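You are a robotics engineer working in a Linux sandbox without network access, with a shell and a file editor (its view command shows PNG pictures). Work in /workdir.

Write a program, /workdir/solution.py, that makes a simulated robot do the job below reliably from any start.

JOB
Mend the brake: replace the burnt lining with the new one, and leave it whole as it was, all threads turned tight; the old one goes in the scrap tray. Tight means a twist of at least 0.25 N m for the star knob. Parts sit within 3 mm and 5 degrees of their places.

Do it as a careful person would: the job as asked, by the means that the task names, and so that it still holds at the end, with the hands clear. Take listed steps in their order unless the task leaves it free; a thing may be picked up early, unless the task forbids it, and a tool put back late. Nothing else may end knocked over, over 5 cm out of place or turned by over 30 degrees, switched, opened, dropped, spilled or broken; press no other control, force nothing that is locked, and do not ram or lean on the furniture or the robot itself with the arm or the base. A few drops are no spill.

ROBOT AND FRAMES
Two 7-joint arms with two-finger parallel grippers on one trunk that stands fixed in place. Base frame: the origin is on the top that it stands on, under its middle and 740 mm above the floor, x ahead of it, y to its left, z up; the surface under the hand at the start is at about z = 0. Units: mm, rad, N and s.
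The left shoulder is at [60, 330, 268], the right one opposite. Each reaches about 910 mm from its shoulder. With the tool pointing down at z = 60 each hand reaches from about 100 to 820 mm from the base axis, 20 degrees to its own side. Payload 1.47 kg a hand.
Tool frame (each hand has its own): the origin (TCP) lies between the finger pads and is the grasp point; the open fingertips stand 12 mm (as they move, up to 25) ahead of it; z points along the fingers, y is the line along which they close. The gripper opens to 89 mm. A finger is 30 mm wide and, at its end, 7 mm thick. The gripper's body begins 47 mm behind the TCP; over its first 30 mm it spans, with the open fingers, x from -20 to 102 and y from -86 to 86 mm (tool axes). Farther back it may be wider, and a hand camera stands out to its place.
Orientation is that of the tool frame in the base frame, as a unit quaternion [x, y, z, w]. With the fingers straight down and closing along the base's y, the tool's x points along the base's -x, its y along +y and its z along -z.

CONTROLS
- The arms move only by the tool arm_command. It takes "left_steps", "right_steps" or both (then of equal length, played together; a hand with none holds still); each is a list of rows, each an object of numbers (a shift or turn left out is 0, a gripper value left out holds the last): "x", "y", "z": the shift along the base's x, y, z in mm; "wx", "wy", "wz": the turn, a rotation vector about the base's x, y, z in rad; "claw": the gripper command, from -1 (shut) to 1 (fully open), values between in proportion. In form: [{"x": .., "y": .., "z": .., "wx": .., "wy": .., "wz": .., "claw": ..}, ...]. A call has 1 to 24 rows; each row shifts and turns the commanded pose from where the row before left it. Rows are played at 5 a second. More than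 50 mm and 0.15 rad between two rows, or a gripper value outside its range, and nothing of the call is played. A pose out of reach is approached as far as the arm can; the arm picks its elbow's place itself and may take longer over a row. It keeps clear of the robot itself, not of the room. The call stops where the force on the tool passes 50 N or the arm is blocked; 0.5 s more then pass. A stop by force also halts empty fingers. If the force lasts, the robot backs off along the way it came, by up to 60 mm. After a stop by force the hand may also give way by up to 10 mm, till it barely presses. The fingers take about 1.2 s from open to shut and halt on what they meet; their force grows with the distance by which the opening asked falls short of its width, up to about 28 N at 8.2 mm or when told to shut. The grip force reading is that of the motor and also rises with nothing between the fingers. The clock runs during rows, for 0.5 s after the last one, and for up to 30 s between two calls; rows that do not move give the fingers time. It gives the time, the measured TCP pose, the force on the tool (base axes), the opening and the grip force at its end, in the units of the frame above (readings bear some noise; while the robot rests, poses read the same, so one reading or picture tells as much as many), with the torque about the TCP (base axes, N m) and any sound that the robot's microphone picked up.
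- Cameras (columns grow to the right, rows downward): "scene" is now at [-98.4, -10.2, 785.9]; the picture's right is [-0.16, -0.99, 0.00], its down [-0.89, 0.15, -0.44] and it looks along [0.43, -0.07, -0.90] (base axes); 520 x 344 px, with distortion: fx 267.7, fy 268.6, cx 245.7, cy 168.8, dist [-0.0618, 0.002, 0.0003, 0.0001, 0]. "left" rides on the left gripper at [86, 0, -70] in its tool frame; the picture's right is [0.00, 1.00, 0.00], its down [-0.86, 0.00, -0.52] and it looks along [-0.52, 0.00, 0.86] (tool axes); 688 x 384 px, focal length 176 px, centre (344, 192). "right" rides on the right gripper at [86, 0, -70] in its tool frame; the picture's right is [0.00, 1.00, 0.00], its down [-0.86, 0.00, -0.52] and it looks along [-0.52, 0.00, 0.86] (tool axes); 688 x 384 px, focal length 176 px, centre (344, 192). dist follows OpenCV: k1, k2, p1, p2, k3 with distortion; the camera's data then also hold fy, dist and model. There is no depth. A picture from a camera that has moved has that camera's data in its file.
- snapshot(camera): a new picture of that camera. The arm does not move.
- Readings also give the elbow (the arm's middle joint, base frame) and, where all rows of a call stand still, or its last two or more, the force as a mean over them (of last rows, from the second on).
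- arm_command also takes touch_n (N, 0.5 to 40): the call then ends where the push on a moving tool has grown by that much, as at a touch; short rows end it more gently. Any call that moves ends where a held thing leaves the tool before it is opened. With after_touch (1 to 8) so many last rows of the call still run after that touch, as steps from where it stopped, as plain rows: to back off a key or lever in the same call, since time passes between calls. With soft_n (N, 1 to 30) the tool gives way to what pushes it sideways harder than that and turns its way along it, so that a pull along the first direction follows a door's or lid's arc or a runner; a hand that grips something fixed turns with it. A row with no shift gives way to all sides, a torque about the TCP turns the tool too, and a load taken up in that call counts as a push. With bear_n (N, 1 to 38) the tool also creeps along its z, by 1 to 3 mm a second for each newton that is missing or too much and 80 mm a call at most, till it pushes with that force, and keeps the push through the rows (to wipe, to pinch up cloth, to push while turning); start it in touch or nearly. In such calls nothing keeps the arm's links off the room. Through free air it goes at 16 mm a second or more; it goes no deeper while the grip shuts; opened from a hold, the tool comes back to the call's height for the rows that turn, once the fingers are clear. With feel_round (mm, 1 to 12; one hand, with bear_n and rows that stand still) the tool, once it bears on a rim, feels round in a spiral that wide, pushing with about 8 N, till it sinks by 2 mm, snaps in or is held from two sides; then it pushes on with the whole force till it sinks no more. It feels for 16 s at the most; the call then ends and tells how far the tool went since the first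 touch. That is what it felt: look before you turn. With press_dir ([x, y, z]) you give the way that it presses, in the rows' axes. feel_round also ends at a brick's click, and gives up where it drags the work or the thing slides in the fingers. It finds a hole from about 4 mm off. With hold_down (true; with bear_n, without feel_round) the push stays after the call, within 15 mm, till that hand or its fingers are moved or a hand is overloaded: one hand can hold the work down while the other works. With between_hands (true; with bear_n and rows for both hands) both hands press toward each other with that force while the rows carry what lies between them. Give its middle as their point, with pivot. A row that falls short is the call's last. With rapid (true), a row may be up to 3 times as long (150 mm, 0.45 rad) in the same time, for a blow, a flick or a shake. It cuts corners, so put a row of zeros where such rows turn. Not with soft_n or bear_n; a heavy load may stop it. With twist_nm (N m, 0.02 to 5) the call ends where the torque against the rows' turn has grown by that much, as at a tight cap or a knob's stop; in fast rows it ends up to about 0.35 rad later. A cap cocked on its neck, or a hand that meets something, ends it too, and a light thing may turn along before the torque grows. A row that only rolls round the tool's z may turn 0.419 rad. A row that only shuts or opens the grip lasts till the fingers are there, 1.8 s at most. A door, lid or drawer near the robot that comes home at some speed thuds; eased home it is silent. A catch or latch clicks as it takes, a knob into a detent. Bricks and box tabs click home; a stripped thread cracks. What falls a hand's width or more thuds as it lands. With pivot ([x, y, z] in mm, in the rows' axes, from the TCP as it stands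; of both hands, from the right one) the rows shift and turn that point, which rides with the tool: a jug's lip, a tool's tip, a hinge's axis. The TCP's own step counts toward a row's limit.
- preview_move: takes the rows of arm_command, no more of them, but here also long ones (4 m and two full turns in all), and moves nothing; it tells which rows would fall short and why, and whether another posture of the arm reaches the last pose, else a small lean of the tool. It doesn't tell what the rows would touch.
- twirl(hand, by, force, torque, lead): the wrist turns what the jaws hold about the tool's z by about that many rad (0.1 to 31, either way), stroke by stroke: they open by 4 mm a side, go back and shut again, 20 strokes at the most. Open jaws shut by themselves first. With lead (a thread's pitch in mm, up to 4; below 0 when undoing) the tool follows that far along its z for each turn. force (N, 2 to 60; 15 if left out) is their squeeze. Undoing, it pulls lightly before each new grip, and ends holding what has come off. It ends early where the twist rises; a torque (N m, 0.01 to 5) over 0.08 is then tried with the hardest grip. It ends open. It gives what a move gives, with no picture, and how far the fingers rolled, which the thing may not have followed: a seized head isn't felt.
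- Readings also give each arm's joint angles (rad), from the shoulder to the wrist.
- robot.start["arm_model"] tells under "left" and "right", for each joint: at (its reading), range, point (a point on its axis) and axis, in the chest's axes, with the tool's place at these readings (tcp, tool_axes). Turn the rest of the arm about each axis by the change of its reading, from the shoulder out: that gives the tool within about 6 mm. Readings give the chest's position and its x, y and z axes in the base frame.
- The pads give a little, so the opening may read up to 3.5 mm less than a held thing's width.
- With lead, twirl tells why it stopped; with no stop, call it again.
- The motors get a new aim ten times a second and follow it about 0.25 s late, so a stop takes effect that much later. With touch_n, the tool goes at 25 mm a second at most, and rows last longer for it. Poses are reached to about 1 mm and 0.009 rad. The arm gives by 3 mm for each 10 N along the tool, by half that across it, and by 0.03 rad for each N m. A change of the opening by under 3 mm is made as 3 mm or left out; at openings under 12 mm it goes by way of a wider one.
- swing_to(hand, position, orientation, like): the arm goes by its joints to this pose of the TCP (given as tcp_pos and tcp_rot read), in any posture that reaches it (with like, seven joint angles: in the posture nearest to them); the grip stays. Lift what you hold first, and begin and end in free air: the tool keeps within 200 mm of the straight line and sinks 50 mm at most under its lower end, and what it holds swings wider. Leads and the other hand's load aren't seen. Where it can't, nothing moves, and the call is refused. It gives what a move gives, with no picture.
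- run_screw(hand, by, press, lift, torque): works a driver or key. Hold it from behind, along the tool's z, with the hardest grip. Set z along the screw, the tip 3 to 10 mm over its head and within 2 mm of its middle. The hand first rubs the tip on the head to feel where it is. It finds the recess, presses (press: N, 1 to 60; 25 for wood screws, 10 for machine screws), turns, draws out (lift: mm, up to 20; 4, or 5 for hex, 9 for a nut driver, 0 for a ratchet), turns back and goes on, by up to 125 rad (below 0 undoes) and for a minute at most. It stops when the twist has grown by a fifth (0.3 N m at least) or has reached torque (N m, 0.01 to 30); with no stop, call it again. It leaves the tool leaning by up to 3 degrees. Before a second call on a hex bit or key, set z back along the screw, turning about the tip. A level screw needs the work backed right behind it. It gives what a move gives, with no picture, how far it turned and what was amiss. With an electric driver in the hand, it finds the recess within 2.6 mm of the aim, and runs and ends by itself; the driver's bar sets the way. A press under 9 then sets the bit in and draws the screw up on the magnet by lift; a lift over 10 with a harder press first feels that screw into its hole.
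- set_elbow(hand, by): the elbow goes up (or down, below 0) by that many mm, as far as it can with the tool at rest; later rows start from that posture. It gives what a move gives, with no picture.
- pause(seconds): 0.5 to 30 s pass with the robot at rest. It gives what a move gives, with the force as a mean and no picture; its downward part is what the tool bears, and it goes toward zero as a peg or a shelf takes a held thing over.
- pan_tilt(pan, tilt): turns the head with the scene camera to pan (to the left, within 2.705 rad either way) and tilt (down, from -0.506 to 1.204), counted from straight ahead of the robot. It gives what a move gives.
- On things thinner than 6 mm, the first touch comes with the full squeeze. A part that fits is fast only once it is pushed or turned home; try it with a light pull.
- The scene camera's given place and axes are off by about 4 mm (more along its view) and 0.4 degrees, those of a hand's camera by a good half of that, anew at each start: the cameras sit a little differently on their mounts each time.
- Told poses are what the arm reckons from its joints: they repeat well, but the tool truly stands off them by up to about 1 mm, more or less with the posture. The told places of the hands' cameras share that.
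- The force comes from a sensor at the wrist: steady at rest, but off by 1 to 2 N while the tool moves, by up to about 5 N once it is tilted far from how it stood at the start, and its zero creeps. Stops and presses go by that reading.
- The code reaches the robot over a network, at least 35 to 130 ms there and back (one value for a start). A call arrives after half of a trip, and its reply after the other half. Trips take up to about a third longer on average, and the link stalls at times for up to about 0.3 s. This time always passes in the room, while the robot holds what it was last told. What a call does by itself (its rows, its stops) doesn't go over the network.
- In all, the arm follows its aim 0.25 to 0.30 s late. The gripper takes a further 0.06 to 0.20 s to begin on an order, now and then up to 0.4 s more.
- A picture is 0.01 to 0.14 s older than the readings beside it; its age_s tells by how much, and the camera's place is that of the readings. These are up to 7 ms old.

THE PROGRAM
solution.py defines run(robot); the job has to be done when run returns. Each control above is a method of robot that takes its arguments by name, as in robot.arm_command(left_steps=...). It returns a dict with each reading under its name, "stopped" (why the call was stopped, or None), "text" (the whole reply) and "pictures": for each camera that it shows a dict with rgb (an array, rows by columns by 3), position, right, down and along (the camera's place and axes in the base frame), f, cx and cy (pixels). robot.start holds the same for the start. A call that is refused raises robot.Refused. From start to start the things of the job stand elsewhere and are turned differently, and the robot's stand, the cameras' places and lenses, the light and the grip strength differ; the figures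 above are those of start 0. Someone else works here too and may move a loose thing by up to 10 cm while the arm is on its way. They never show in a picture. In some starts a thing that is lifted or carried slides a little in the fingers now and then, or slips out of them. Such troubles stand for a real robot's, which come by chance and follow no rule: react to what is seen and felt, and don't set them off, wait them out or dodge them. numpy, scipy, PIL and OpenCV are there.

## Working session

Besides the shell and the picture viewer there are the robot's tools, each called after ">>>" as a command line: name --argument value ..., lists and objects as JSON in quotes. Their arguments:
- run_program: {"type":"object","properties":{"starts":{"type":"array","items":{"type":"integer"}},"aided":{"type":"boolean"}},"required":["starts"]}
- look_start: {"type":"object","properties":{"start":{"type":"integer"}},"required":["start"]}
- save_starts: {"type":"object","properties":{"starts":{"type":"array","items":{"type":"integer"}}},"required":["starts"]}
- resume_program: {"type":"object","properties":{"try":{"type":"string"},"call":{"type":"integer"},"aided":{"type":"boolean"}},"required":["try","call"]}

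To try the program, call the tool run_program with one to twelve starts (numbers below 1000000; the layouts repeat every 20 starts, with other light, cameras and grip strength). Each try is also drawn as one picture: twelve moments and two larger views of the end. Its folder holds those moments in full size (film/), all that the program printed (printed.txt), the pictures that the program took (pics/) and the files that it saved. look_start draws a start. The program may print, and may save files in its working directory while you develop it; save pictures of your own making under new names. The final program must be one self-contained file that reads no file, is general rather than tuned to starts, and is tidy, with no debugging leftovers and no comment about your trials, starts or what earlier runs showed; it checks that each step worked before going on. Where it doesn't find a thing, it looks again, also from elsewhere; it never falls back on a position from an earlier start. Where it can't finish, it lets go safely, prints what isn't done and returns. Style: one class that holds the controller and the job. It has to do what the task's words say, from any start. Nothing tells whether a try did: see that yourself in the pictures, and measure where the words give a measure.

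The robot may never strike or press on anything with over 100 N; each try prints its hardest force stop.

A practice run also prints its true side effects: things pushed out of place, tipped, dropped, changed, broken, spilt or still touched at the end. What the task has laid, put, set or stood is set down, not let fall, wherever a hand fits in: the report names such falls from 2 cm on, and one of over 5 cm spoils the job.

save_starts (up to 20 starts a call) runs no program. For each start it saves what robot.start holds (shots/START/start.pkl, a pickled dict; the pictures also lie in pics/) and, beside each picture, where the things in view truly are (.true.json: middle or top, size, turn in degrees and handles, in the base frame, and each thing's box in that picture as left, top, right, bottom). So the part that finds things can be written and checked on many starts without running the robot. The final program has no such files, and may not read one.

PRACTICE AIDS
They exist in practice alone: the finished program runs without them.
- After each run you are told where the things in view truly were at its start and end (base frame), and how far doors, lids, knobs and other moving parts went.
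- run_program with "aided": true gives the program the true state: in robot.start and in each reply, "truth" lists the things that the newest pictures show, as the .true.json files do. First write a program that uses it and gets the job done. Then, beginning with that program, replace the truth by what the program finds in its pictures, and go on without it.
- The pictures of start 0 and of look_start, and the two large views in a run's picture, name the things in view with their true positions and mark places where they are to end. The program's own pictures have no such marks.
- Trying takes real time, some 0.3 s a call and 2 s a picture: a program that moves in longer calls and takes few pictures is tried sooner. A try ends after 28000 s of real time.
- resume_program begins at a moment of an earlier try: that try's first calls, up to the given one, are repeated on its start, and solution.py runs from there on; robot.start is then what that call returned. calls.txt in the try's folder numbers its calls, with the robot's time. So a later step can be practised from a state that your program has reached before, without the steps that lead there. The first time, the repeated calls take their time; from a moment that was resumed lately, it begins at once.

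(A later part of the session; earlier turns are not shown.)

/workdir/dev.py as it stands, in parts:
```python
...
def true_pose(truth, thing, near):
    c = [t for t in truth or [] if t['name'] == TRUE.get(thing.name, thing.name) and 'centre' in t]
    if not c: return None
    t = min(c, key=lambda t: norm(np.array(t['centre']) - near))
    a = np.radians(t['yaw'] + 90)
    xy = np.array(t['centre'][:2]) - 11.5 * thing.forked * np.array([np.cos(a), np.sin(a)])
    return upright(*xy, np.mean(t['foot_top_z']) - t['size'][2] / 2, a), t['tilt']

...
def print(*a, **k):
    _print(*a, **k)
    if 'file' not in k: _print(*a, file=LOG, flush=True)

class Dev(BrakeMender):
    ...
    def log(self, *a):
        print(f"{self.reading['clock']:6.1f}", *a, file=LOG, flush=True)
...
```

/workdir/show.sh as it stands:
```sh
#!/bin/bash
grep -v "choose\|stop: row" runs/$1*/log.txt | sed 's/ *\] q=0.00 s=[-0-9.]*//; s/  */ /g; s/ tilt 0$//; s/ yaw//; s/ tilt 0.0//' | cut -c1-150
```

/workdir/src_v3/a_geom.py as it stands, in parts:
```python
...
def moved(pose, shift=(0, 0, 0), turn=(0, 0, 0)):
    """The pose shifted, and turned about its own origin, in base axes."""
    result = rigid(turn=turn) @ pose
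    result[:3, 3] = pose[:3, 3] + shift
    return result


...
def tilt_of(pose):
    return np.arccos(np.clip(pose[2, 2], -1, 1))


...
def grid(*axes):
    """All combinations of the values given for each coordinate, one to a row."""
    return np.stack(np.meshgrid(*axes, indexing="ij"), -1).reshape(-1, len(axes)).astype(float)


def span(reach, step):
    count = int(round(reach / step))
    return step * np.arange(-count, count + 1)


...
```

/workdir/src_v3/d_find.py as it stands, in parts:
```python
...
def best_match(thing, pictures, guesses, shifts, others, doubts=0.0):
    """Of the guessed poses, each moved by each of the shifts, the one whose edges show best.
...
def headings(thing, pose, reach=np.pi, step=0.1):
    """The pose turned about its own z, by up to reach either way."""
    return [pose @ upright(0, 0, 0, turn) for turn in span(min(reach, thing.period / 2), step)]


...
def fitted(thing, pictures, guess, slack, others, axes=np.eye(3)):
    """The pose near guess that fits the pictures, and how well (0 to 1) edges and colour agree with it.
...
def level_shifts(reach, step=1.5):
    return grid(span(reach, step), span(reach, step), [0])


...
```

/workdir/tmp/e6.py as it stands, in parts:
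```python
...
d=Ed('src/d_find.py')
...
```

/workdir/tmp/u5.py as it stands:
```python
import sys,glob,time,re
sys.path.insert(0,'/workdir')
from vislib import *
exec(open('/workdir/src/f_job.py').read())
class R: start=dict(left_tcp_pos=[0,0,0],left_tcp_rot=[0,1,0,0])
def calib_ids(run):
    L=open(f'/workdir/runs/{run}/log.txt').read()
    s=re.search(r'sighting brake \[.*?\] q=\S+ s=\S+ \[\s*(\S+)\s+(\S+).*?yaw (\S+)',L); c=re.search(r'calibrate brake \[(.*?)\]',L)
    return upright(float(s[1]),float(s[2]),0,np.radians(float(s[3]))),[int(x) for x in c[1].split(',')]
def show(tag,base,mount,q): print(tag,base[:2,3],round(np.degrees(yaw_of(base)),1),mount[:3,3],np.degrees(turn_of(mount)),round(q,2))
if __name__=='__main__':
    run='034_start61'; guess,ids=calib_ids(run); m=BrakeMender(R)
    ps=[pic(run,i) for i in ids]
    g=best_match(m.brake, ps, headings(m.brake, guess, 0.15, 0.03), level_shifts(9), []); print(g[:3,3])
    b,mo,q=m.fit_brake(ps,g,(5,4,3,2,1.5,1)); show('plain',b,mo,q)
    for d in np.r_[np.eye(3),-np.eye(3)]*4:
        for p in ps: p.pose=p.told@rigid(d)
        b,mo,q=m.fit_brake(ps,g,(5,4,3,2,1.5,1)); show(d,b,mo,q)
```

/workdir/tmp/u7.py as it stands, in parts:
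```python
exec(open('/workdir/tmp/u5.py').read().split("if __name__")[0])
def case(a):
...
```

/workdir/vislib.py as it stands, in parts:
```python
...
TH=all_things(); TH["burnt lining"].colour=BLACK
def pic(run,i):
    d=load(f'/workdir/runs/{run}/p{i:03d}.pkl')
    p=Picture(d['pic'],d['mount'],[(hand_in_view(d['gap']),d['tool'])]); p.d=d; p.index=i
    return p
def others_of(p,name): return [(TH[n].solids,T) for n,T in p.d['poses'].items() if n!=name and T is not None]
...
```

```bash
cd /workdir; for s in 77 78; do ./show.sh 036_start$s | awk '/THREAD_ON spring/{f=1} f' | grep -v "sighting\|base brake" | cut -c1-150; done
```

```text
 543.1 THREAD_ON spring plate
 546.0 gauge spring plate [65] q=0.67 s=-0.2 [309.2 48.1 131.8] -15.3 tilt 0.2 | err [-1.8 -0.9 -0.2] -0.0
 548.0 aligned spring plate [ [309.9 49.4 122.4] -15.3 tilt 0.2 | err [-1.1 -0.6 -0.6] -0.0 tilt 0 F [-0.4, -0.4, -1.4] T [0.06, -0.03, 0.0]
 554.4 down spring plate [ [309.6 48.9 74.7] -15.3 tilt 0.2 | err [-1.4 -0.1 -0.3] -0.0 tilt 0 F [-1.1, -0.1, 0.4] T [0.08, -0.08, 0.0]
 556.8 confirm spring plate [66] q=0.63 s=-0.2 [310.1 48.4 75. ] -14.9 | err [-0.9 -0.6 0. ] -0.0
 556.8 TAKE star knob
 559.7 confirm star knob [67] q=0.86 s=0.2 [311. 181.4 -0. ] -102.0 | err [ 1. -1.6 -0. ] -1.0
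 566.9 SCREW_ON star knob
 572.0 SLID star knob [68] q=0.78 s=-0.1 [308.8 45. 129.4] 12.9 tilt 0.8 | err [-0.2 -3. -1.6] -0.1
 573.4 aligned star knob [ [309.7 49.2 122.8] 12.8 tilt 0.3 | err [-0.3 -2.8 -1.7] -0.2 tilt 1 F [-0.7, -0.8, 0.0] T [0.13, -0.09, -0.01]
 576.1 on stud star knob [ [309.8 48.5 115.4] 12.8 tilt 0.3 | err [-0.2 -2.5 -1.6] 0.8 tilt 3 F [-0.3, -1.5, -0.2] T [0.12, -0.02, 0.0]
 583.7 stroke 113.9 star knob [ [311. 50.4 114.4] 116.4 tilt 0.4 | err [ 1. 0.4 -2.1] 0.4 tilt 3 F [0.4, 2.8, -0.3] T [0.2, -0.02, -0.01]
 595.2 stroke 112.9 star knob [ [310.2 50.6 112.9] -140.9 tilt 0.3 | err [ 0.2 0.6 -1.1] -0.9 tilt 0 F [-3.0, 4.6, 4.7] T [0.07, -0.09, 0.03]
 607.6 stroke 111.8 star knob [ [310.2 50.6 111.5] -38.1 tilt 0.2 | err [ 0.2 0.6 -1.5] -1.1 tilt 0 F [-1.0, 1.5, 1.5] T [0.11, -0.03, -0.01]
 620.8 stroke 110.7 star knob [ [310.2 50.6 111. ] 64.9 tilt 0.3 | err [ 0.2 0.6 -1. ] -0.1 tilt 0 F [-2.6, 5.1, 5.0] T [0.03, -0.05, 0.03]
 634.5 stroke 109.7 star knob [ [310.1 50.6 109.4] 167.9 tilt 0.4 | err [ 0.1 0.6 -1.6] -1.1 tilt 0 F [-3.4, 4.4, 5.1] T [0.12, -0.07, 0.03]
 645.4 stroke 108.6 star knob [ [310.2 50.7 108.6] -89.1 tilt 0.2 | err [ 0.2 0.7 -1.4] -1.1 tilt 0 F [-4.2, 5.0, 5.3] T [0.11, -0.06, 0.02]
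 657.4 stroke 107.5 star knob [ [310.2 50.6 107.7] 14.2 tilt 0.3 | err [ 0.2 0.6 -1.3] -0.8 tilt 0 F [-2.8, 4.6, 2.6] T [0.01, -0.02, 0.04]
 670.6 stroke 106.4 star knob [ [310.4 50.4 106.5] 117.0 tilt 0.3 | err [ 0.4 0.4 -1.5] -1.0 tilt 0 F [-1.6, 1.5, 1.4] T [0.12, -0.02, 0.03]
 681.6 stroke 105.7 star knob [ [308.9 50.8 106.3] -53.6 tilt 0.1 | err [-1.1 0.8 -0.7] -0.6 tilt 0 F [-1.5, 0.6, 0.8] T [0.12, 0.0, -0.12]
 697.4 twists [0.0, 0.0, 0.11, 0.14, 0.09, 0.12, 0.13, 0.22, 0.22, 0.31, 0.28, 0.32, 0.43, 0.45] star knob [
 699.6 confirm star knob [69] q=0.92 s=0.2 [310. 49.2 107. ] -77.7 | err [-0. -0.8 -0. ] 0.3
The brake is mended.
mount [ 2.19 0.74 -4.18] [0.23 0.05 0.06] pictures 69 cpu 86
 444.8 THREAD_ON spring plate
 447.7 gauge spring plate [45] q=0.65 s=-0.1 [310.2 150.2 131.6] -0.2 tilt 0.1 | err [0.2 0.2 0.6] -0.0
 450.0 aligned spring plate [ [310.7 149.8 122.9] -0.2 tilt 0.1 | err [-0.3 -0.2 -0.1] -0.0 tilt 0 F [0.0, 0.3, -2.2] T [-0.04, 0.0, -0.02]
 452.7 down spring plate [ [310.4 150. 114.4] -0.2 tilt 0.1 | err [-0.6 -0. 0.4] -0.0 tilt 0 F [0.0, 0.5, -2.1] T [-0.06, 0.0, -0.02]
 453.7 gauge spring plate [46] q=0.70 s=0.0 [310.7 150. 121.6] -0.9 tilt 0.1 | err [-0.3 -0. 0.6] -0.0
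 456.0 aligned spring plate [ [310.5 149.4 120.5] -0.9 tilt 0.8 | err [0.5 0.4 0. ] 0.0 tilt 1 F [0.1, 0.4, -2.2] T [-0.05, 0.03, -0.02]
 460.7 down spring plate [ [310.5 149.8 85.3] -0.9 tilt 0.6 | err [ 0.5 -0.2 -0.2] -0.0 tilt 1 F [-0.2, 0.4, -1.6] T [-0.06, -0.04, -0.02]
 463.1 gauge spring plate [47] q=0.69 s=-0.1 [310. 149.3 121.4] -1.5 tilt 0.6 | err [0. 0.3 0.4] -0.0 tilt 1
 465.5 aligned spring plate [ [310.2 149.3 120.7] -1.5 tilt 0.1 | err [0.2 0.3 0.7] -0.0 tilt 0 F [-0.2, 0.3, -2.2] T [-0.04, -0.04, -0.03]
 471.1 down spring plate [ [310.1 149.5 75.2] -1.5 | err [0.1 0.5 0.2] 0.0 tilt 0 F [-0.4, 0.6, -0.2] T [-0.06, -0.01, -0.02]
 473.4 confirm spring plate [48] q=0.72 s=-0.0 [310.2 149.4 75. ] -1.4 | err [0.2 0.4 0. ] -0.0
 473.4 TAKE star knob
 476.9 confirm star knob [49] q=0.83 s=0.0 [326.6 282.3 -0. ] -103.2 | err [ 0.6 -0.7 -0. ] -0.2
 484.3 SCREW_ON star knob
 489.1 gauge star knob [50] q=0.77 s=-0.1 [311.5 149.1 131.8] -5.3 tilt 0.1 | err [ 0.5 0.1 -0.2] -0.3
 492.3 aligned star knob [ [309.6 149.6 123.5] -5.5 tilt 0.1 | err [ 0.6 -0.4 -0. ] -0.5 tilt 0 F [-0.1, 0.2, -1.0] T [-0.03, -0.03, -0.02]
 495.0 on stud star knob [ [310.4 149.9 115.4] -5.5 tilt 0.2 | err [ 0.4 -0.1 0.4] -0.5 tilt 0 F [-0.3, 0.3, 0.0] T [-0.07, -0.08, -0.03]
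 500.4 stroke 113.9 star knob [ [310.8 150.6 114.2] 98.2 tilt 0.2 | err [0.8 0.6 0.2] -0.8 tilt 0 F [0.9, 5.1, 2.4] T [-0.02, -0.05, 0.02]
 513.5 stroke 112.9 star knob [ [310.8 150.3 112.7] -159.2 | err [ 0.8 0.3 -0.3] -0.2 tilt 0 F [-1.5, 0.7, 2.6] T [-0.06, 0.08, 0.01]
 525.0 stroke 111.8 star knob [ [311.1 150.5 111.8] -56.6 tilt 0.2 | err [ 1.1 0.5 -0.2] -0.6 tilt 0 F [-2.2, 3.4, 4.0] T [-0.06, -0.03, 0.0]
 539.1 stroke 110.7 star knob [ [310.7 150.4 110.7] 46.1 tilt 0.3 | err [ 0.7 0.4 -0.3] 0.1 tilt 0 F [-1.9, 3.5, 3.7] T [-0.02, 0.0, -0.01]
 551.7 stroke 109.6 star knob [ [310.7 150.5 109.5] 149.3 tilt 0.4 | err [ 0.7 0.5 -0.5] -0.7 tilt 0 F [-1.2, 3.6, 0.7] T [-0.05, -0.08, 0.0]
 564.7 stroke 108.6 star knob [ [310.8 150.6 108.5] -107.7 tilt 0.4 | err [ 0.8 0.6 -0.5] -0.7 tilt 0 F [-3.4, 2.4, 1.7] T [-0.19, -0.12, -0.02]
 578.7 stroke 107.5 star knob [ [310.7 150.4 107. ] -4.2 tilt 0.1 | err [ 0.7 0.4 -1. ] -1.2 tilt 0 F [-1.2, 3.0, 0.5] T [0.02, -0.01, -0.01]
 588.4 stroke 106.8 star knob [ [310. 150.7 106.6] 175.8 tilt 0.2 | err [-0. 0.7 -0.4] -0.2 tilt 0 F [-2.1, 1.9, 1.2] T [-0.04, -0.41, -0.14]
 603.3 twists [0.0, 0.0, 0.18, 0.1, -0.01, 0.29, 0.06, 0.16, 0.47, 0.38, 0.57] star knob [
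 605.6 confirm star knob [51] q=0.97 s=0.2 [310.4 150. 107. ] 157.5 | err [ 0.4 0. -0. ] -0.5
The brake is mended.
mount [ 2.61 -1.14 -5.61] [0.02 0.18 0.12] pictures 51 cpu 52
```

```bash
cd /workdir; cat > tmp/u10.py <<'E'
exec(open('/workdir/tmp/u5.py').read().split("if __name__")[0])
def case(a):
    run,name,i,tag=a
    p=pic(run,i); part=TH[name]; T=p.d['poses'][name]; others=others_of(p,name); axes=p.d['tool'][:3,:3]
    tp=true_pose(p.d['truth'],part,T[:3,3])
    turned = best_match(part, [p], headings(part, T, 0.18, 0.03), level_shifts(1, 0.5), others)
    tl = [moved(pose, turn=tilt * axes[:, 1]) for pose in (T, turned) for tilt in span(0.48, 0.08)]
    slid = best_match(part, [p], tl, grid(span(7, 1), [0], span(9, 1)) @ axes.T, others)
    firm, loose = (1, 1, 0.02, 0.001, 0.001, 0.3), (1, 0.5, 3, 0.005, 0.1, 0.1)
    s=f"{run[:3]}_{run[9:]} {name[:6]} {i} prior err {((T[:3,3]-tp[0][:3,3])@axes).round(1)} tt{tp[1]}"
    for g,sl in ((T,firm),(slid,loose)):
        P,q=fitted(part,[p],g,sl,others,axes); s+=f" | {q:.2f} {((P[:3,3]-tp[0][:3,3])@axes).round(1)} t{np.degrees(tilt_of(P)):.0f}"
    return s
C=[]
for f in sorted(glob.glob('/workdir/runs/028_*/log.txt')+glob.glob('/workdir/runs/03[46]_*/log.txt')):
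    L=open(f).read()
    for tag,n,i in re.findall(r'(SLID) (.*?) \[(\d+)\]',L): C.append((f.split('/')[-2],n,int(i),tag))
if __name__=='__main__':
    from multiprocessing import Pool
    with Pool(2) as P:
        for x in P.imap(case,C): print(x,flush=True)
E
OMP_NUM_THREADS=1 python3 tmp/u10.py; cat runs/03[46]_*/log.txt | grep -c "gauge"
```

```text
028_44 spring 48 prior err [ 0.2  0.5 -4.2] tt0 | 0.29 [ 0.5  0.3 -4.2] t0 | 0.74 [-0.5 -0.9 -0.2] t0
028_56 new li 33 prior err [ 0.2  0.6 -0.8] tt3 | 0.64 [ 0.3 -0.8 -0.8] t0 | 0.86 [-0.6 -0.7  0.4] t4
034_60 spring 58 prior err [-1.2  0.8  0.6] tt1 | 0.56 [-1.4  1.2  0.6] t0 | 0.79 [-0.7  1.3 -0.2] t1
034_62 new li 38 prior err [ 0.4 -1.3  2.3] tt13 | 0.21 [ 0.8 -1.6  2.3] t0 | 0.80 [ 1.3 -1.5  2.4] t13
034_62 brake  45 prior err [0.1 2.5 0.6] tt2 | 0.71 [-0.   2.4  0.6] t0 | 0.84 [-0.6  2.5  1.5] t0
034_63 brake  39 prior err [-1.   0.4 -0.4] tt0 | 0.77 [-1.2  0.3 -0.4] t0 | 0.91 [-0.8  0.3 -0.5] t1
034_63 spring 49 prior err [-1.5  0.6 -0. ] tt1 | 0.57 [-1.5  0.8 -0. ] t1 | 0.69 [-0.5  0.6 -1.1] t0
034_69 star k 14 prior err [ 1.2  1.7 -1.3] tt5 | 0.54 [ 1.1  0.7 -1.3] t0 | 0.89 [-1.2  0.2  0.1] t5
036_65 spring 17 prior err [-0.3  0.3 -0.4] tt0 | 0.50 [-0.1  0.  -0.4] t0 | 0.67 [ 0.5 -0.1 -1.6] t1
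036_65 brake  39 prior err [-0.2  0.8  0.2] tt3 | 0.60 [-0.7  0.6  0.2] t1 | 0.78 [ 0.4  0.6 -0.4] t5
036_70 star k 14 prior err [-0.1  1.  -0.4] tt7 | 0.40 [ 0.3  0.1 -0.4] t0 | 0.75 [-1.8 -0.3  0.7] t8
036_70 upper  41 prior err [-0.3 -0.   0.2] tt1 | 0.70 [ 0.2 -1.   0.2] t0 | 0.83 [ 0.1 -1.2 -0.1] t1
036_72 upper  50 prior err [ 0.4 -0.3 -1.5] tt4 | 0.59 [ 0.3 -0.4 -1.5] t0 | 0.79 [-0.2 -0.2  0.2] t2
036_74 burnt  27 prior err [-0.1  0.2  0.2] tt2 | 0.44 [-0.2  0.6  0.2] t1 | 0.77 [-0.5  0.7  1.1] t3
036_74 spring 46 prior err [-1.4  0.2  0.2] tt2 | 0.65 [-1.1 -0.2  0.2] t0 | 0.78 [-0.9 -0.2 -0.7] t2
036_76 star k 14 prior err [ 0.4 -0.3 -3.8] tt1 | 0.43 [ 1.6  0.1 -3.8] t0 | 0.88 [-1.7  0.3  1.8] t0
036_77 star k 68 prior err [ 1.7 -0.4 -0.3] tt0 | 0.18 [ 1.1 -0.6 -0.3] t0 | 0.78 [-3.   0.3  1.6] t1
287
```

```bash
cd /workdir && ls && wc -l src/*.py && cat build.sh && cat src/a_geom.py src/b_picture.py
```

```text
G.json
Ga.json
Gb.json
Gc.json
Gd.json
ba0.py
build.sh
dev.py
dev2.py
dev3.py
ed.py
geo1.py
geo2.py
geo3.py
lib_explore.py
mont.py
pics
resume.py
runs
shots
show.sh
solution.py
src
src_v1
src_v2
src_v3
start0
tmp
v.npy
va.npy
vb.npy
vc.npy
vd.npy
vislib.py
  229 src/a_geom.py
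  157 src/b_picture.py
  134 src/c_things.py
  204 src/d_find.py
  792 src/f_job.py
 1516 total
#!/bin/bash
cd /workdir; cat src/[a-z]_*.py > solution.py
for f in "$@"; do cat $f >> solution.py; done
python3 -c "import ast;ast.parse(open('solution.py').read())" && wc -l solution.py
from functools import cached_property

import cv2
import numpy as np
from scipy import ndimage
from scipy.spatial import cKDTree
from scipy.spatial.transform import Rotation

UP = np.array([0.0, 0.0, 1.0])


# ---------------------------------------------------------------- poses (4 x 4, mm and rad)

def rigid(shift=(0, 0, 0), turn=(0, 0, 0)):
    pose = np.eye(4)
    pose[:3, :3] = cv2.Rodrigues(np.array(turn, float))[0]
    pose[:3, 3] = shift
    return pose


def upright(x, y, z=0.0, yaw=0.0):
    return rigid((x, y, z), (0, 0, yaw))


def pointing_down(x, y, z, yaw=0.0, pitch=0.0):
    """Tool pose with the fingers down. At yaw 0 the hand camera is on the robot's side; pitch raises it."""
    return upright(x, y, z, yaw) @ rigid(turn=(0, np.pi + pitch, 0))


def moved(pose, shift=(0, 0, 0), turn=(0, 0, 0)):
    """The pose shifted, and turned about its own origin, in base axes."""
    result = rigid(turn=turn) @ pose
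    result[:3, 3] = pose[:3, 3] + shift
    return result


def raised(pose, by):
    return moved(pose, by * UP)


def inverse(pose):
    return np.linalg.inv(pose)


def apply(pose, points):
    return np.asarray(points, float) @ pose[:3, :3].T + pose[:3, 3]


def turn_of(pose):
    return Rotation.from_matrix(pose[:3, :3]).as_rotvec()


def difference(target, pose):
    """Shift and turn, in base axes, that take pose to target."""
    return target[:3, 3] - pose[:3, 3], turn_of(target @ inverse(pose))


def wrap(angle, period=2 * np.pi):
    return (angle + period / 2) % period - period / 2


def yaw_of(pose):
    """Heading of a part's x axis."""
    return np.arctan2(pose[1, 0], pose[0, 0])


def yaw_and_lean(tool):
    """A tool's orientation as a yaw from pointing down, followed by a lean about a level axis."""
    lean = unit(np.cross(-UP, tool[:3, 2])) * np.arccos(np.clip(-tool[2, 2], -1, 1))
    level = rigid(turn=-lean) @ tool
    return np.arctan2(-level[0, 1], level[1, 1]), lean


def tilt_of(pose):
    return np.arccos(np.clip(pose[2, 2], -1, 1))


def unit(vectors):
    return vectors / np.maximum(np.linalg.norm(vectors, axis=-1, keepdims=True), 1e-9)


def norm(vector):
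    return float(np.linalg.norm(vector))


def grid(*axes):
    """All combinations of the values given for each coordinate, one to a row."""
    return np.stack(np.meshgrid(*axes, indexing="ij"), -1).reshape(-1, len(axes)).astype(float)


def span(reach, step):
    count = int(round(reach / step))
    return step * np.arange(-count, count + 1)


def thinned(arrays, count):
    pick = np.linspace(0, len(arrays[0]) - 1, min(count, len(arrays[0]))).astype(int)
    return [array[pick] for array in arrays]


# ---------------------------------------------------------------- shapes

def circle(radius, x=0.0, y=0.0, lobes=0, depth=0.0, count=None):
    angle = np.linspace(0, 2 * np.pi, count or int(np.clip(4 * radius, 24, 100)), endpoint=False)
    reach = radius - depth * (1 - np.cos(lobes * angle)) / 2
    return np.c_[x + reach * np.cos(angle), y + reach * np.sin(angle)]


def box(x0, x1, y0, y1):
    return np.array([[x0, y0], [x1, y0], [x1, y1], [x0, y1]], float)


class Solid:
    """A prism along z with rounded edges; outline and hole are star-shaped polygons.

    weight: how much its edges count in a picture. dark: they hardly show against its own body.
    """

    def __init__(self, outline, z0, z1, hole=None, bevel=0.4, hole_bevel=0.05, weight=1.0, dark=False):
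        self.z0, self.z1, self.weight, self.dark = z0, z1, weight, dark
        self.outline, self.hole = outline, hole
        self.middle = outline.mean(0)
        self.radius = np.linalg.norm(outline - self.middle, axis=1).max()
        self.outer = self._polar(outline)
        self.inner = None if hole is None else self._polar(hole)
        rims = self._rims(outline, bevel)
        if hole is not None:
            rims += self._rims(hole[::-1], hole_bevel)[:2]
        self.edges = np.concatenate(rims)

    def _polar(self, polygon):
        share = np.linspace(0, 1, 1 + 160 // len(polygon), endpoint=False)[None, :, None]
        points = polygon[:, None] * (1 - share) + np.roll(polygon, -1, 0)[:, None] * share
        points = points.reshape(-1, 2) - self.middle
        return np.interp(np.linspace(-np.pi, np.pi, 361), np.arctan2(points[:, 1], points[:, 0]),
                         np.linalg.norm(points, axis=1), period=2 * np.pi)

    def _rims(self, polygon, bevel):
        """Edge samples as rows: centre of the rounding, the two faces' normals, bevel, weight."""
        sides = np.roll(polygon, -1, 0) - polygon
        lengths = np.linalg.norm(sides, axis=1)
        normals = np.c_[sides[:, 1], -sides[:, 0], np.zeros(len(sides))] / lengths[:, None]
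        counts = np.maximum(1, (lengths / 1.9).astype(int))
        side = np.repeat(np.arange(len(sides)), counts)
        share = np.concatenate([(np.arange(n) + 0.5) / n for n in counts])
        points = polygon[side] + sides[side] * share[:, None]

        def rows(places, first, second):
            first, second = np.broadcast_arrays(first, second, places)[:2]
            return np.c_[places - bevel * (first + second), first, second,
                         np.tile([bevel, self.weight], (len(places), 1))]

        rims = [rows(np.c_[points, np.full(len(points), z)], normals[side], face)
                for z, face in ((self.z1, UP), (self.z0, -UP))]
        if len(polygon) == 4:
            heights = np.arange(self.z0 + 1, self.z1 - 0.9, 2.0)
            rims += [rows(np.c_[np.tile(corner, (len(heights), 1)), heights], normals[i - 1], normals[i])
                     for i, corner in enumerate(polygon)]
        return rims

    def flanks(self, eye):
        """Edge samples along the two outlines of a roundish solid, as seen from eye."""
        heights = np.arange(self.z0 + 1.5, self.z1 - 1.4, 2.0)
        sight = eye[:2] - self.middle
        if len(self.outline) == 4 or not len(heights) or norm(sight) < 1.2 * self.radius:
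            return np.zeros((0, 11))
        front, rows = np.r_[unit(sight), 0], []
        for across in np.cross(UP, front), np.cross(front, UP):
            corner = self.outline[(unit(self.outline - eye[:2]) @ across[:2]).argmax()]
            rows += [np.r_[corner, z, unit(across + 3 * front), unit(across - 3 * front), 0, self.weight] for z in heights]
        return np.array(rows)

    def holds(self, points, skin=0.0):
        """Whether points lie within the outline, and not in the hole, by more than skin."""
        flat = points[..., :2] - self.middle
        sector = np.rint(np.degrees(np.arctan2(flat[..., 1], flat[..., 0])) + 180).astype(int)
        reach = np.hypot(flat[..., 0], flat[..., 1])
        inside = reach < self.outer[sector] - skin
        return inside if self.inner is None else inside & (reach > self.inner[sector] + skin)

    def hides(self, points, eye, skin=0.5):
        """Whether the solid lies between each point and the eye."""
        rays = eye - points
        rise = np.where(np.abs(rays[:, 2]) < 1e-6, 1e-6, rays[:, 2])
        slab = np.sort([(self.z0 + skin - points[:, 2]) / rise, (self.z1 - skin - points[:, 2]) / rise], axis=0)
        flat, run = points[:, :2] - self.middle, np.maximum((rays[:, :2] ** 2).sum(1), 1e-9)
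        nearest = -(flat * rays[:, :2]).sum(1) / run
        half = np.sqrt(np.maximum(nearest ** 2 - ((flat ** 2).sum(1) - self.radius ** 2) / run, 0))
        first = np.maximum(np.maximum(slab[0], nearest - half), 0)
        last = np.minimum(np.minimum(slab[1], nearest + half), 1)
        hidden = last > first
        if hidden.any():
            along = np.linspace(first[hidden], last[hidden], 14)[..., None]
            hidden[hidden] = self.holds(points[hidden] + along * rays[hidden], skin).any(0)
        return hidden


def hidden_by(bodies, points, eye):
    """Which points are hidden from eye by bodies, given as (solids, pose)."""
    hidden = np.zeros(len(points), bool)
    for solids, pose in bodies:
        back = inverse(pose)
        own_points, own_eye = apply(back, points), apply(back, eye)
        for solid in solids:
            hidden |= solid.hides(own_points, own_eye)
    return hidden


def visible_edges(solids, pose, eye, others=()):
    """Points, tangents and weights of the edges that eye sees, in the body's own frame."""
    own_eye = apply(inverse(pose), eye)
    shown = [solid for solid in solids if solid.weight]
    rows = np.concatenate([solid.edges for solid in shown] + [solid.flanks(own_eye) for solid in shown])
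    centre, first, second, bevel, weight = rows[:, :3], rows[:, 3:6], rows[:, 6:9], rows[:, 9:10], rows[:, 10]
    sight = unit(own_eye - centre)
    facing = np.stack([(first * sight).sum(1), (second * sight).sum(1)])
    outline = facing.min(0) < 0.15
    tangent, between = unit(np.cross(first, second)), unit(first + second)
    grazing = unit(np.cross(tangent, sight))
    grazing *= np.sign((grazing * between).sum(1))[:, None]
    points = centre + bevel * np.where(outline[:, None], grazing, between)
    keep = facing.max(0) > 0.05
    dark = all(solid.dark for solid in solids)
    if dark:
        outline &= ~hidden_by([(solids, np.eye(4))], points + 0.5 * grazing - 60 * sight, own_eye)
    weight = np.where(outline | (bevel[:, 0] < 0.1), weight, (0.15 if dark else 0.3) * weight)
    points, tangent, weight = points[keep], tangent[keep], weight[keep]
    seen = ~hidden_by([(solids, pose), *others], apply(pose, points), eye)
    return points[seen], tangent[seen], weight[seen]


# ---------------------------------------------------------------- pictures

class Picture:
    """One camera picture, with the camera's pose and whatever of the robot blocks its view."""

    def __init__(self, data, mount=np.eye(4), blockers=()):
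        self.rgb = np.asarray(data["rgb"], np.float32)
        self.told = np.eye(4)
        axes = np.c_[data["right"], data["down"], data["along"]]
        self.told[:3, :3], self.told[:3, 3] = Rotation.from_matrix(axes).as_matrix(), data["position"]
        self.pose = self.told @ mount
        self.focal = np.array([data["f"], data.get("fy", data["f"])])
        self.centre = np.array([data["cx"], data["cy"]]) - 0.5
        self.dist = np.array(data.get("dist", np.zeros(5)), float)
        self.blockers = list(blockers)
        self.smooth = cv2.GaussianBlur(self.rgb, (0, 0), 0.6)
        self.contrast = np.median(self.rgb) / 14

    @property
    def eye(self):
        return self.pose[:3, 3]

    def project(self, points, pose=None):
        pose = self.pose if pose is None else pose
        own = (np.asarray(points, float) - pose[:3, 3]) @ pose[:3, :3]
        flat = own[..., :2] / np.maximum(own[..., 2:], 1e-3)
        if self.dist.any():
            k1, k2, p1, p2, k3 = self.dist
            x, y = flat[..., 0], flat[..., 1]
            square = np.minimum(x * x + y * y, 3.0)
            radial = 1 + square * (k1 + square * (k2 + square * k3))
            flat = np.stack([x * radial + 2 * p1 * x * y + p2 * (square + 2 * x * x),
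                             y * radial + p1 * (square + 2 * y * y) + 2 * p2 * x * y], -1)
        return flat * self.focal + self.centre

    def within(self, pixels, margin=2):
        return ((pixels > margin) & (pixels < np.array(self.rgb.shape[1::-1]) - 1 - margin)).all(-1)

    def colours(self, pixels):
        pixels = np.clip(pixels, -10, 2000).astype(np.float32)
        return cv2.remap(self.smooth, pixels[..., 0], pixels[..., 1], cv2.INTER_LINEAR,
                         borderMode=cv2.BORDER_REPLICATE)

    def sees(self, points, others=()):
        ahead = (points - self.eye) @ self.pose[:3, 2] > 10
        return ahead & self.within(self.project(points)) & ~hidden_by([*self.blockers, *others], points, self.eye)

    @cached_property
    def tints(self):
        """Each pixel's red, blue (both against green) and brightness, as logarithms against the table's."""
        table = grid(np.arange(140, 460, 12), np.arange(-300, 330, 12), [0])
        logs = np.log(self.smooth + 4)
        logs = logs - np.median(self.sample(logs, self.project(table[self.sees(table)])), axis=0)
        return np.dstack([logs[..., 0] - logs[..., 1], logs[..., 2] - logs[..., 1], logs.mean(2)])

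    @staticmethod
    def sample(image, pixels):
        place = np.rint(np.clip(pixels, 0, np.array(image.shape[1::-1]) - 1)).astype(int)
        return image[place[..., 1], place[..., 0]]

    def coloured(self, colour, points):
        pixels = self.project(points)
        tints = self.sample(self.tints, pixels)
        return np.any([((tints > low) & (tints < high)).all(-1) for low, high in colour], axis=0) & self.within(pixels)

    @cached_property
    def edge_maps(self):
        """How clearly (0 to 1) an edge passes near each pixel, for eight directions of its normal."""
        across, down = (cv2.Sobel(self.smooth, cv2.CV_32F, *order) / (8 * self.contrast) for order in ((1, 0), (0, 1)))
        slopes = [np.linalg.norm(across * np.cos(angle) + down * np.sin(angle), axis=2)
                  for angle in np.arange(8, dtype=np.float32) * np.float32(np.pi / 8)]
        clear = [np.maximum(slopes[i] - 1.3 * slopes[(i + 4) % 8], 0) for i in range(8)]
        return np.dstack([cv2.GaussianBlur(each / (each + 1.0), (0, 0), 0.7) for each in clear])

    def edge_scores(self, points, tangents, shifts):
        """How clearly each edge point shows, with all of them moved by each of the shifts."""
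        places = points + shifts[:, None]
        pixels = self.project(places)
        run = self.project(places + tangents) - pixels
        direction = np.rint(np.arctan2(run[..., 0], -run[..., 1]) * 8 / np.pi).astype(int) % 8
        place = np.rint(np.clip(pixels, 0, np.array(self.rgb.shape[1::-1]) - 1)).astype(int)
        return self.edge_maps[place[..., 1], place[..., 0], direction]

    def outline(self, solids, pose, others=()):
        """Visible edge points of a body with their pixels, their normals in the picture and their weights."""
        points, tangents, weights = visible_edges(solids, pose, self.eye, [*self.blockers, *others])
        pixels = self.project(apply(pose, points))
        run = self.project(apply(pose, points + tangents)) - pixels
        normals = unit(run[:, ::-1] * [1, -1])
        weights = weights * np.minimum(1, 1.5 * np.linalg.norm(run, axis=1))
        depths = np.linalg.norm(apply(pose, points) - self.eye, axis=1)
        first, second = cKDTree(pixels).query_pairs(2.5, output_type="ndarray").T
        crowded = ((np.abs((normals[first] * normals[second]).sum(1)) > 0.85)
                   & (np.abs(depths[first] - depths[second]) > 3))
        weights[np.where(depths[first] > depths[second], first, second)[crowded]] *= 0.1
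        keep = self.within(pixels, 4)
        return points[keep], pixels[keep], normals[keep], weights[keep]

    def edge_profiles(self, pixels, normals, reach):
        """Edge strength along each normal, in quarter pixels from -reach to reach."""
        offsets = np.arange(-reach - 0.5, reach + 0.51, 0.25)
        line = pixels[:, None] + offsets[None, :, None] * normals[:, None]
        side = (normals[:, ::-1] * [1, -1])[:, None]
        colours = sum(self.colours(line + k * side) for k in (-0.8, 0, 0.8)) / 3
        return offsets[2:-2], np.linalg.norm(colours[:, 4:] - colours[:, :-4], axis=2) / self.contrast

    def find_edges(self, pixels, normals, spread):
        """Offset along each normal to the likeliest edge, and how clear that edge is (0 to 1)."""
        offsets, strength = self.edge_profiles(pixels, normals, np.ceil(2 * spread + 0.5))
        strength = ndimage.gaussian_filter1d(strength, 1.0, axis=1)
        before, middle, after = strength[:, :-2], strength[:, 1:-1], strength[:, 2:]
        merit = np.sqrt(middle) * np.exp(-0.5 * (offsets[1:-1] / spread) ** 2) * ((middle >= before) & (middle > after))
        pick = np.arange(len(pixels)), merit.argmax(1)
        bend = np.minimum(before[pick] - 2 * middle[pick] + after[pick], -1e-6)
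        fine = np.clip(0.5 * (before[pick] - after[pick]) / bend, -0.5, 0.5)
        clear = np.where(merit[pick] > 0, middle[pick] ** 2 / (middle[pick] ** 2 + 2.5 ** 2), 0)
        return offsets[1:-1][pick[1]] + 0.25 * fine, clear


def fit_edges(sights, layout, slack, spreads=(3, 2, 1.5, 1, 0.8, 0.8)):
    """Least-squares fit of edge models to pictures.

    sights: (picture, solids, others) for each body in each picture. layout(values) gives each
    sight's camera pose and body pose; slack is how far each value is expected to lie from zero.
    Returns the values and the share of the edges that were found in their place.
    """
    slack = np.asarray(slack, float)
    values, share = np.zeros(len(slack)), 0.0
    for spread in spreads:
        matches = []
        for (picture, solids, others), (camera, pose) in zip(sights, layout(values)):
            picture.pose = camera
            points, pixels, normals, weights = picture.outline(solids, pose, others)
            offsets, clear = picture.find_edges(pixels, normals, spread) if len(points) else (weights, weights)
            matches.append((picture, points, pixels + offsets[:, None] * normals, normals, weights, clear))
        weights, clear = (np.concatenate([match[i] for match in matches]) for i in (4, 5))
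        if len(weights) < 20:
            return values, 0.0

        def misses(trial):
            return np.concatenate([((picture.project(apply(pose, points), camera) - found) * normals).sum(1)
                                   for (picture, points, found, normals, _, _), (camera, pose)
                                   in zip(matches, layout(trial))])

        miss = misses(values)
        slopes = np.stack([(misses(values + 1e-3 * step) - miss) / 1e-3 for step in np.diag(slack)], 1)
        change = np.zeros(len(slack))
        for _ in range(6):
            rest = miss + slopes @ change
            trust = weights * clear / (1 + (rest / (0.45 * spread)) ** 2) ** 2
            change = -np.linalg.solve(slopes.T @ (trust[:, None] * slopes) + np.eye(len(slack)),
                                      slopes.T @ (trust * miss) + values / slack)
        values = values + change * slack
        share = (weights * (clear > 0.2) * (np.abs(miss + slopes @ change) < 0.7)).sum() / weights.sum()
    return values, share
```

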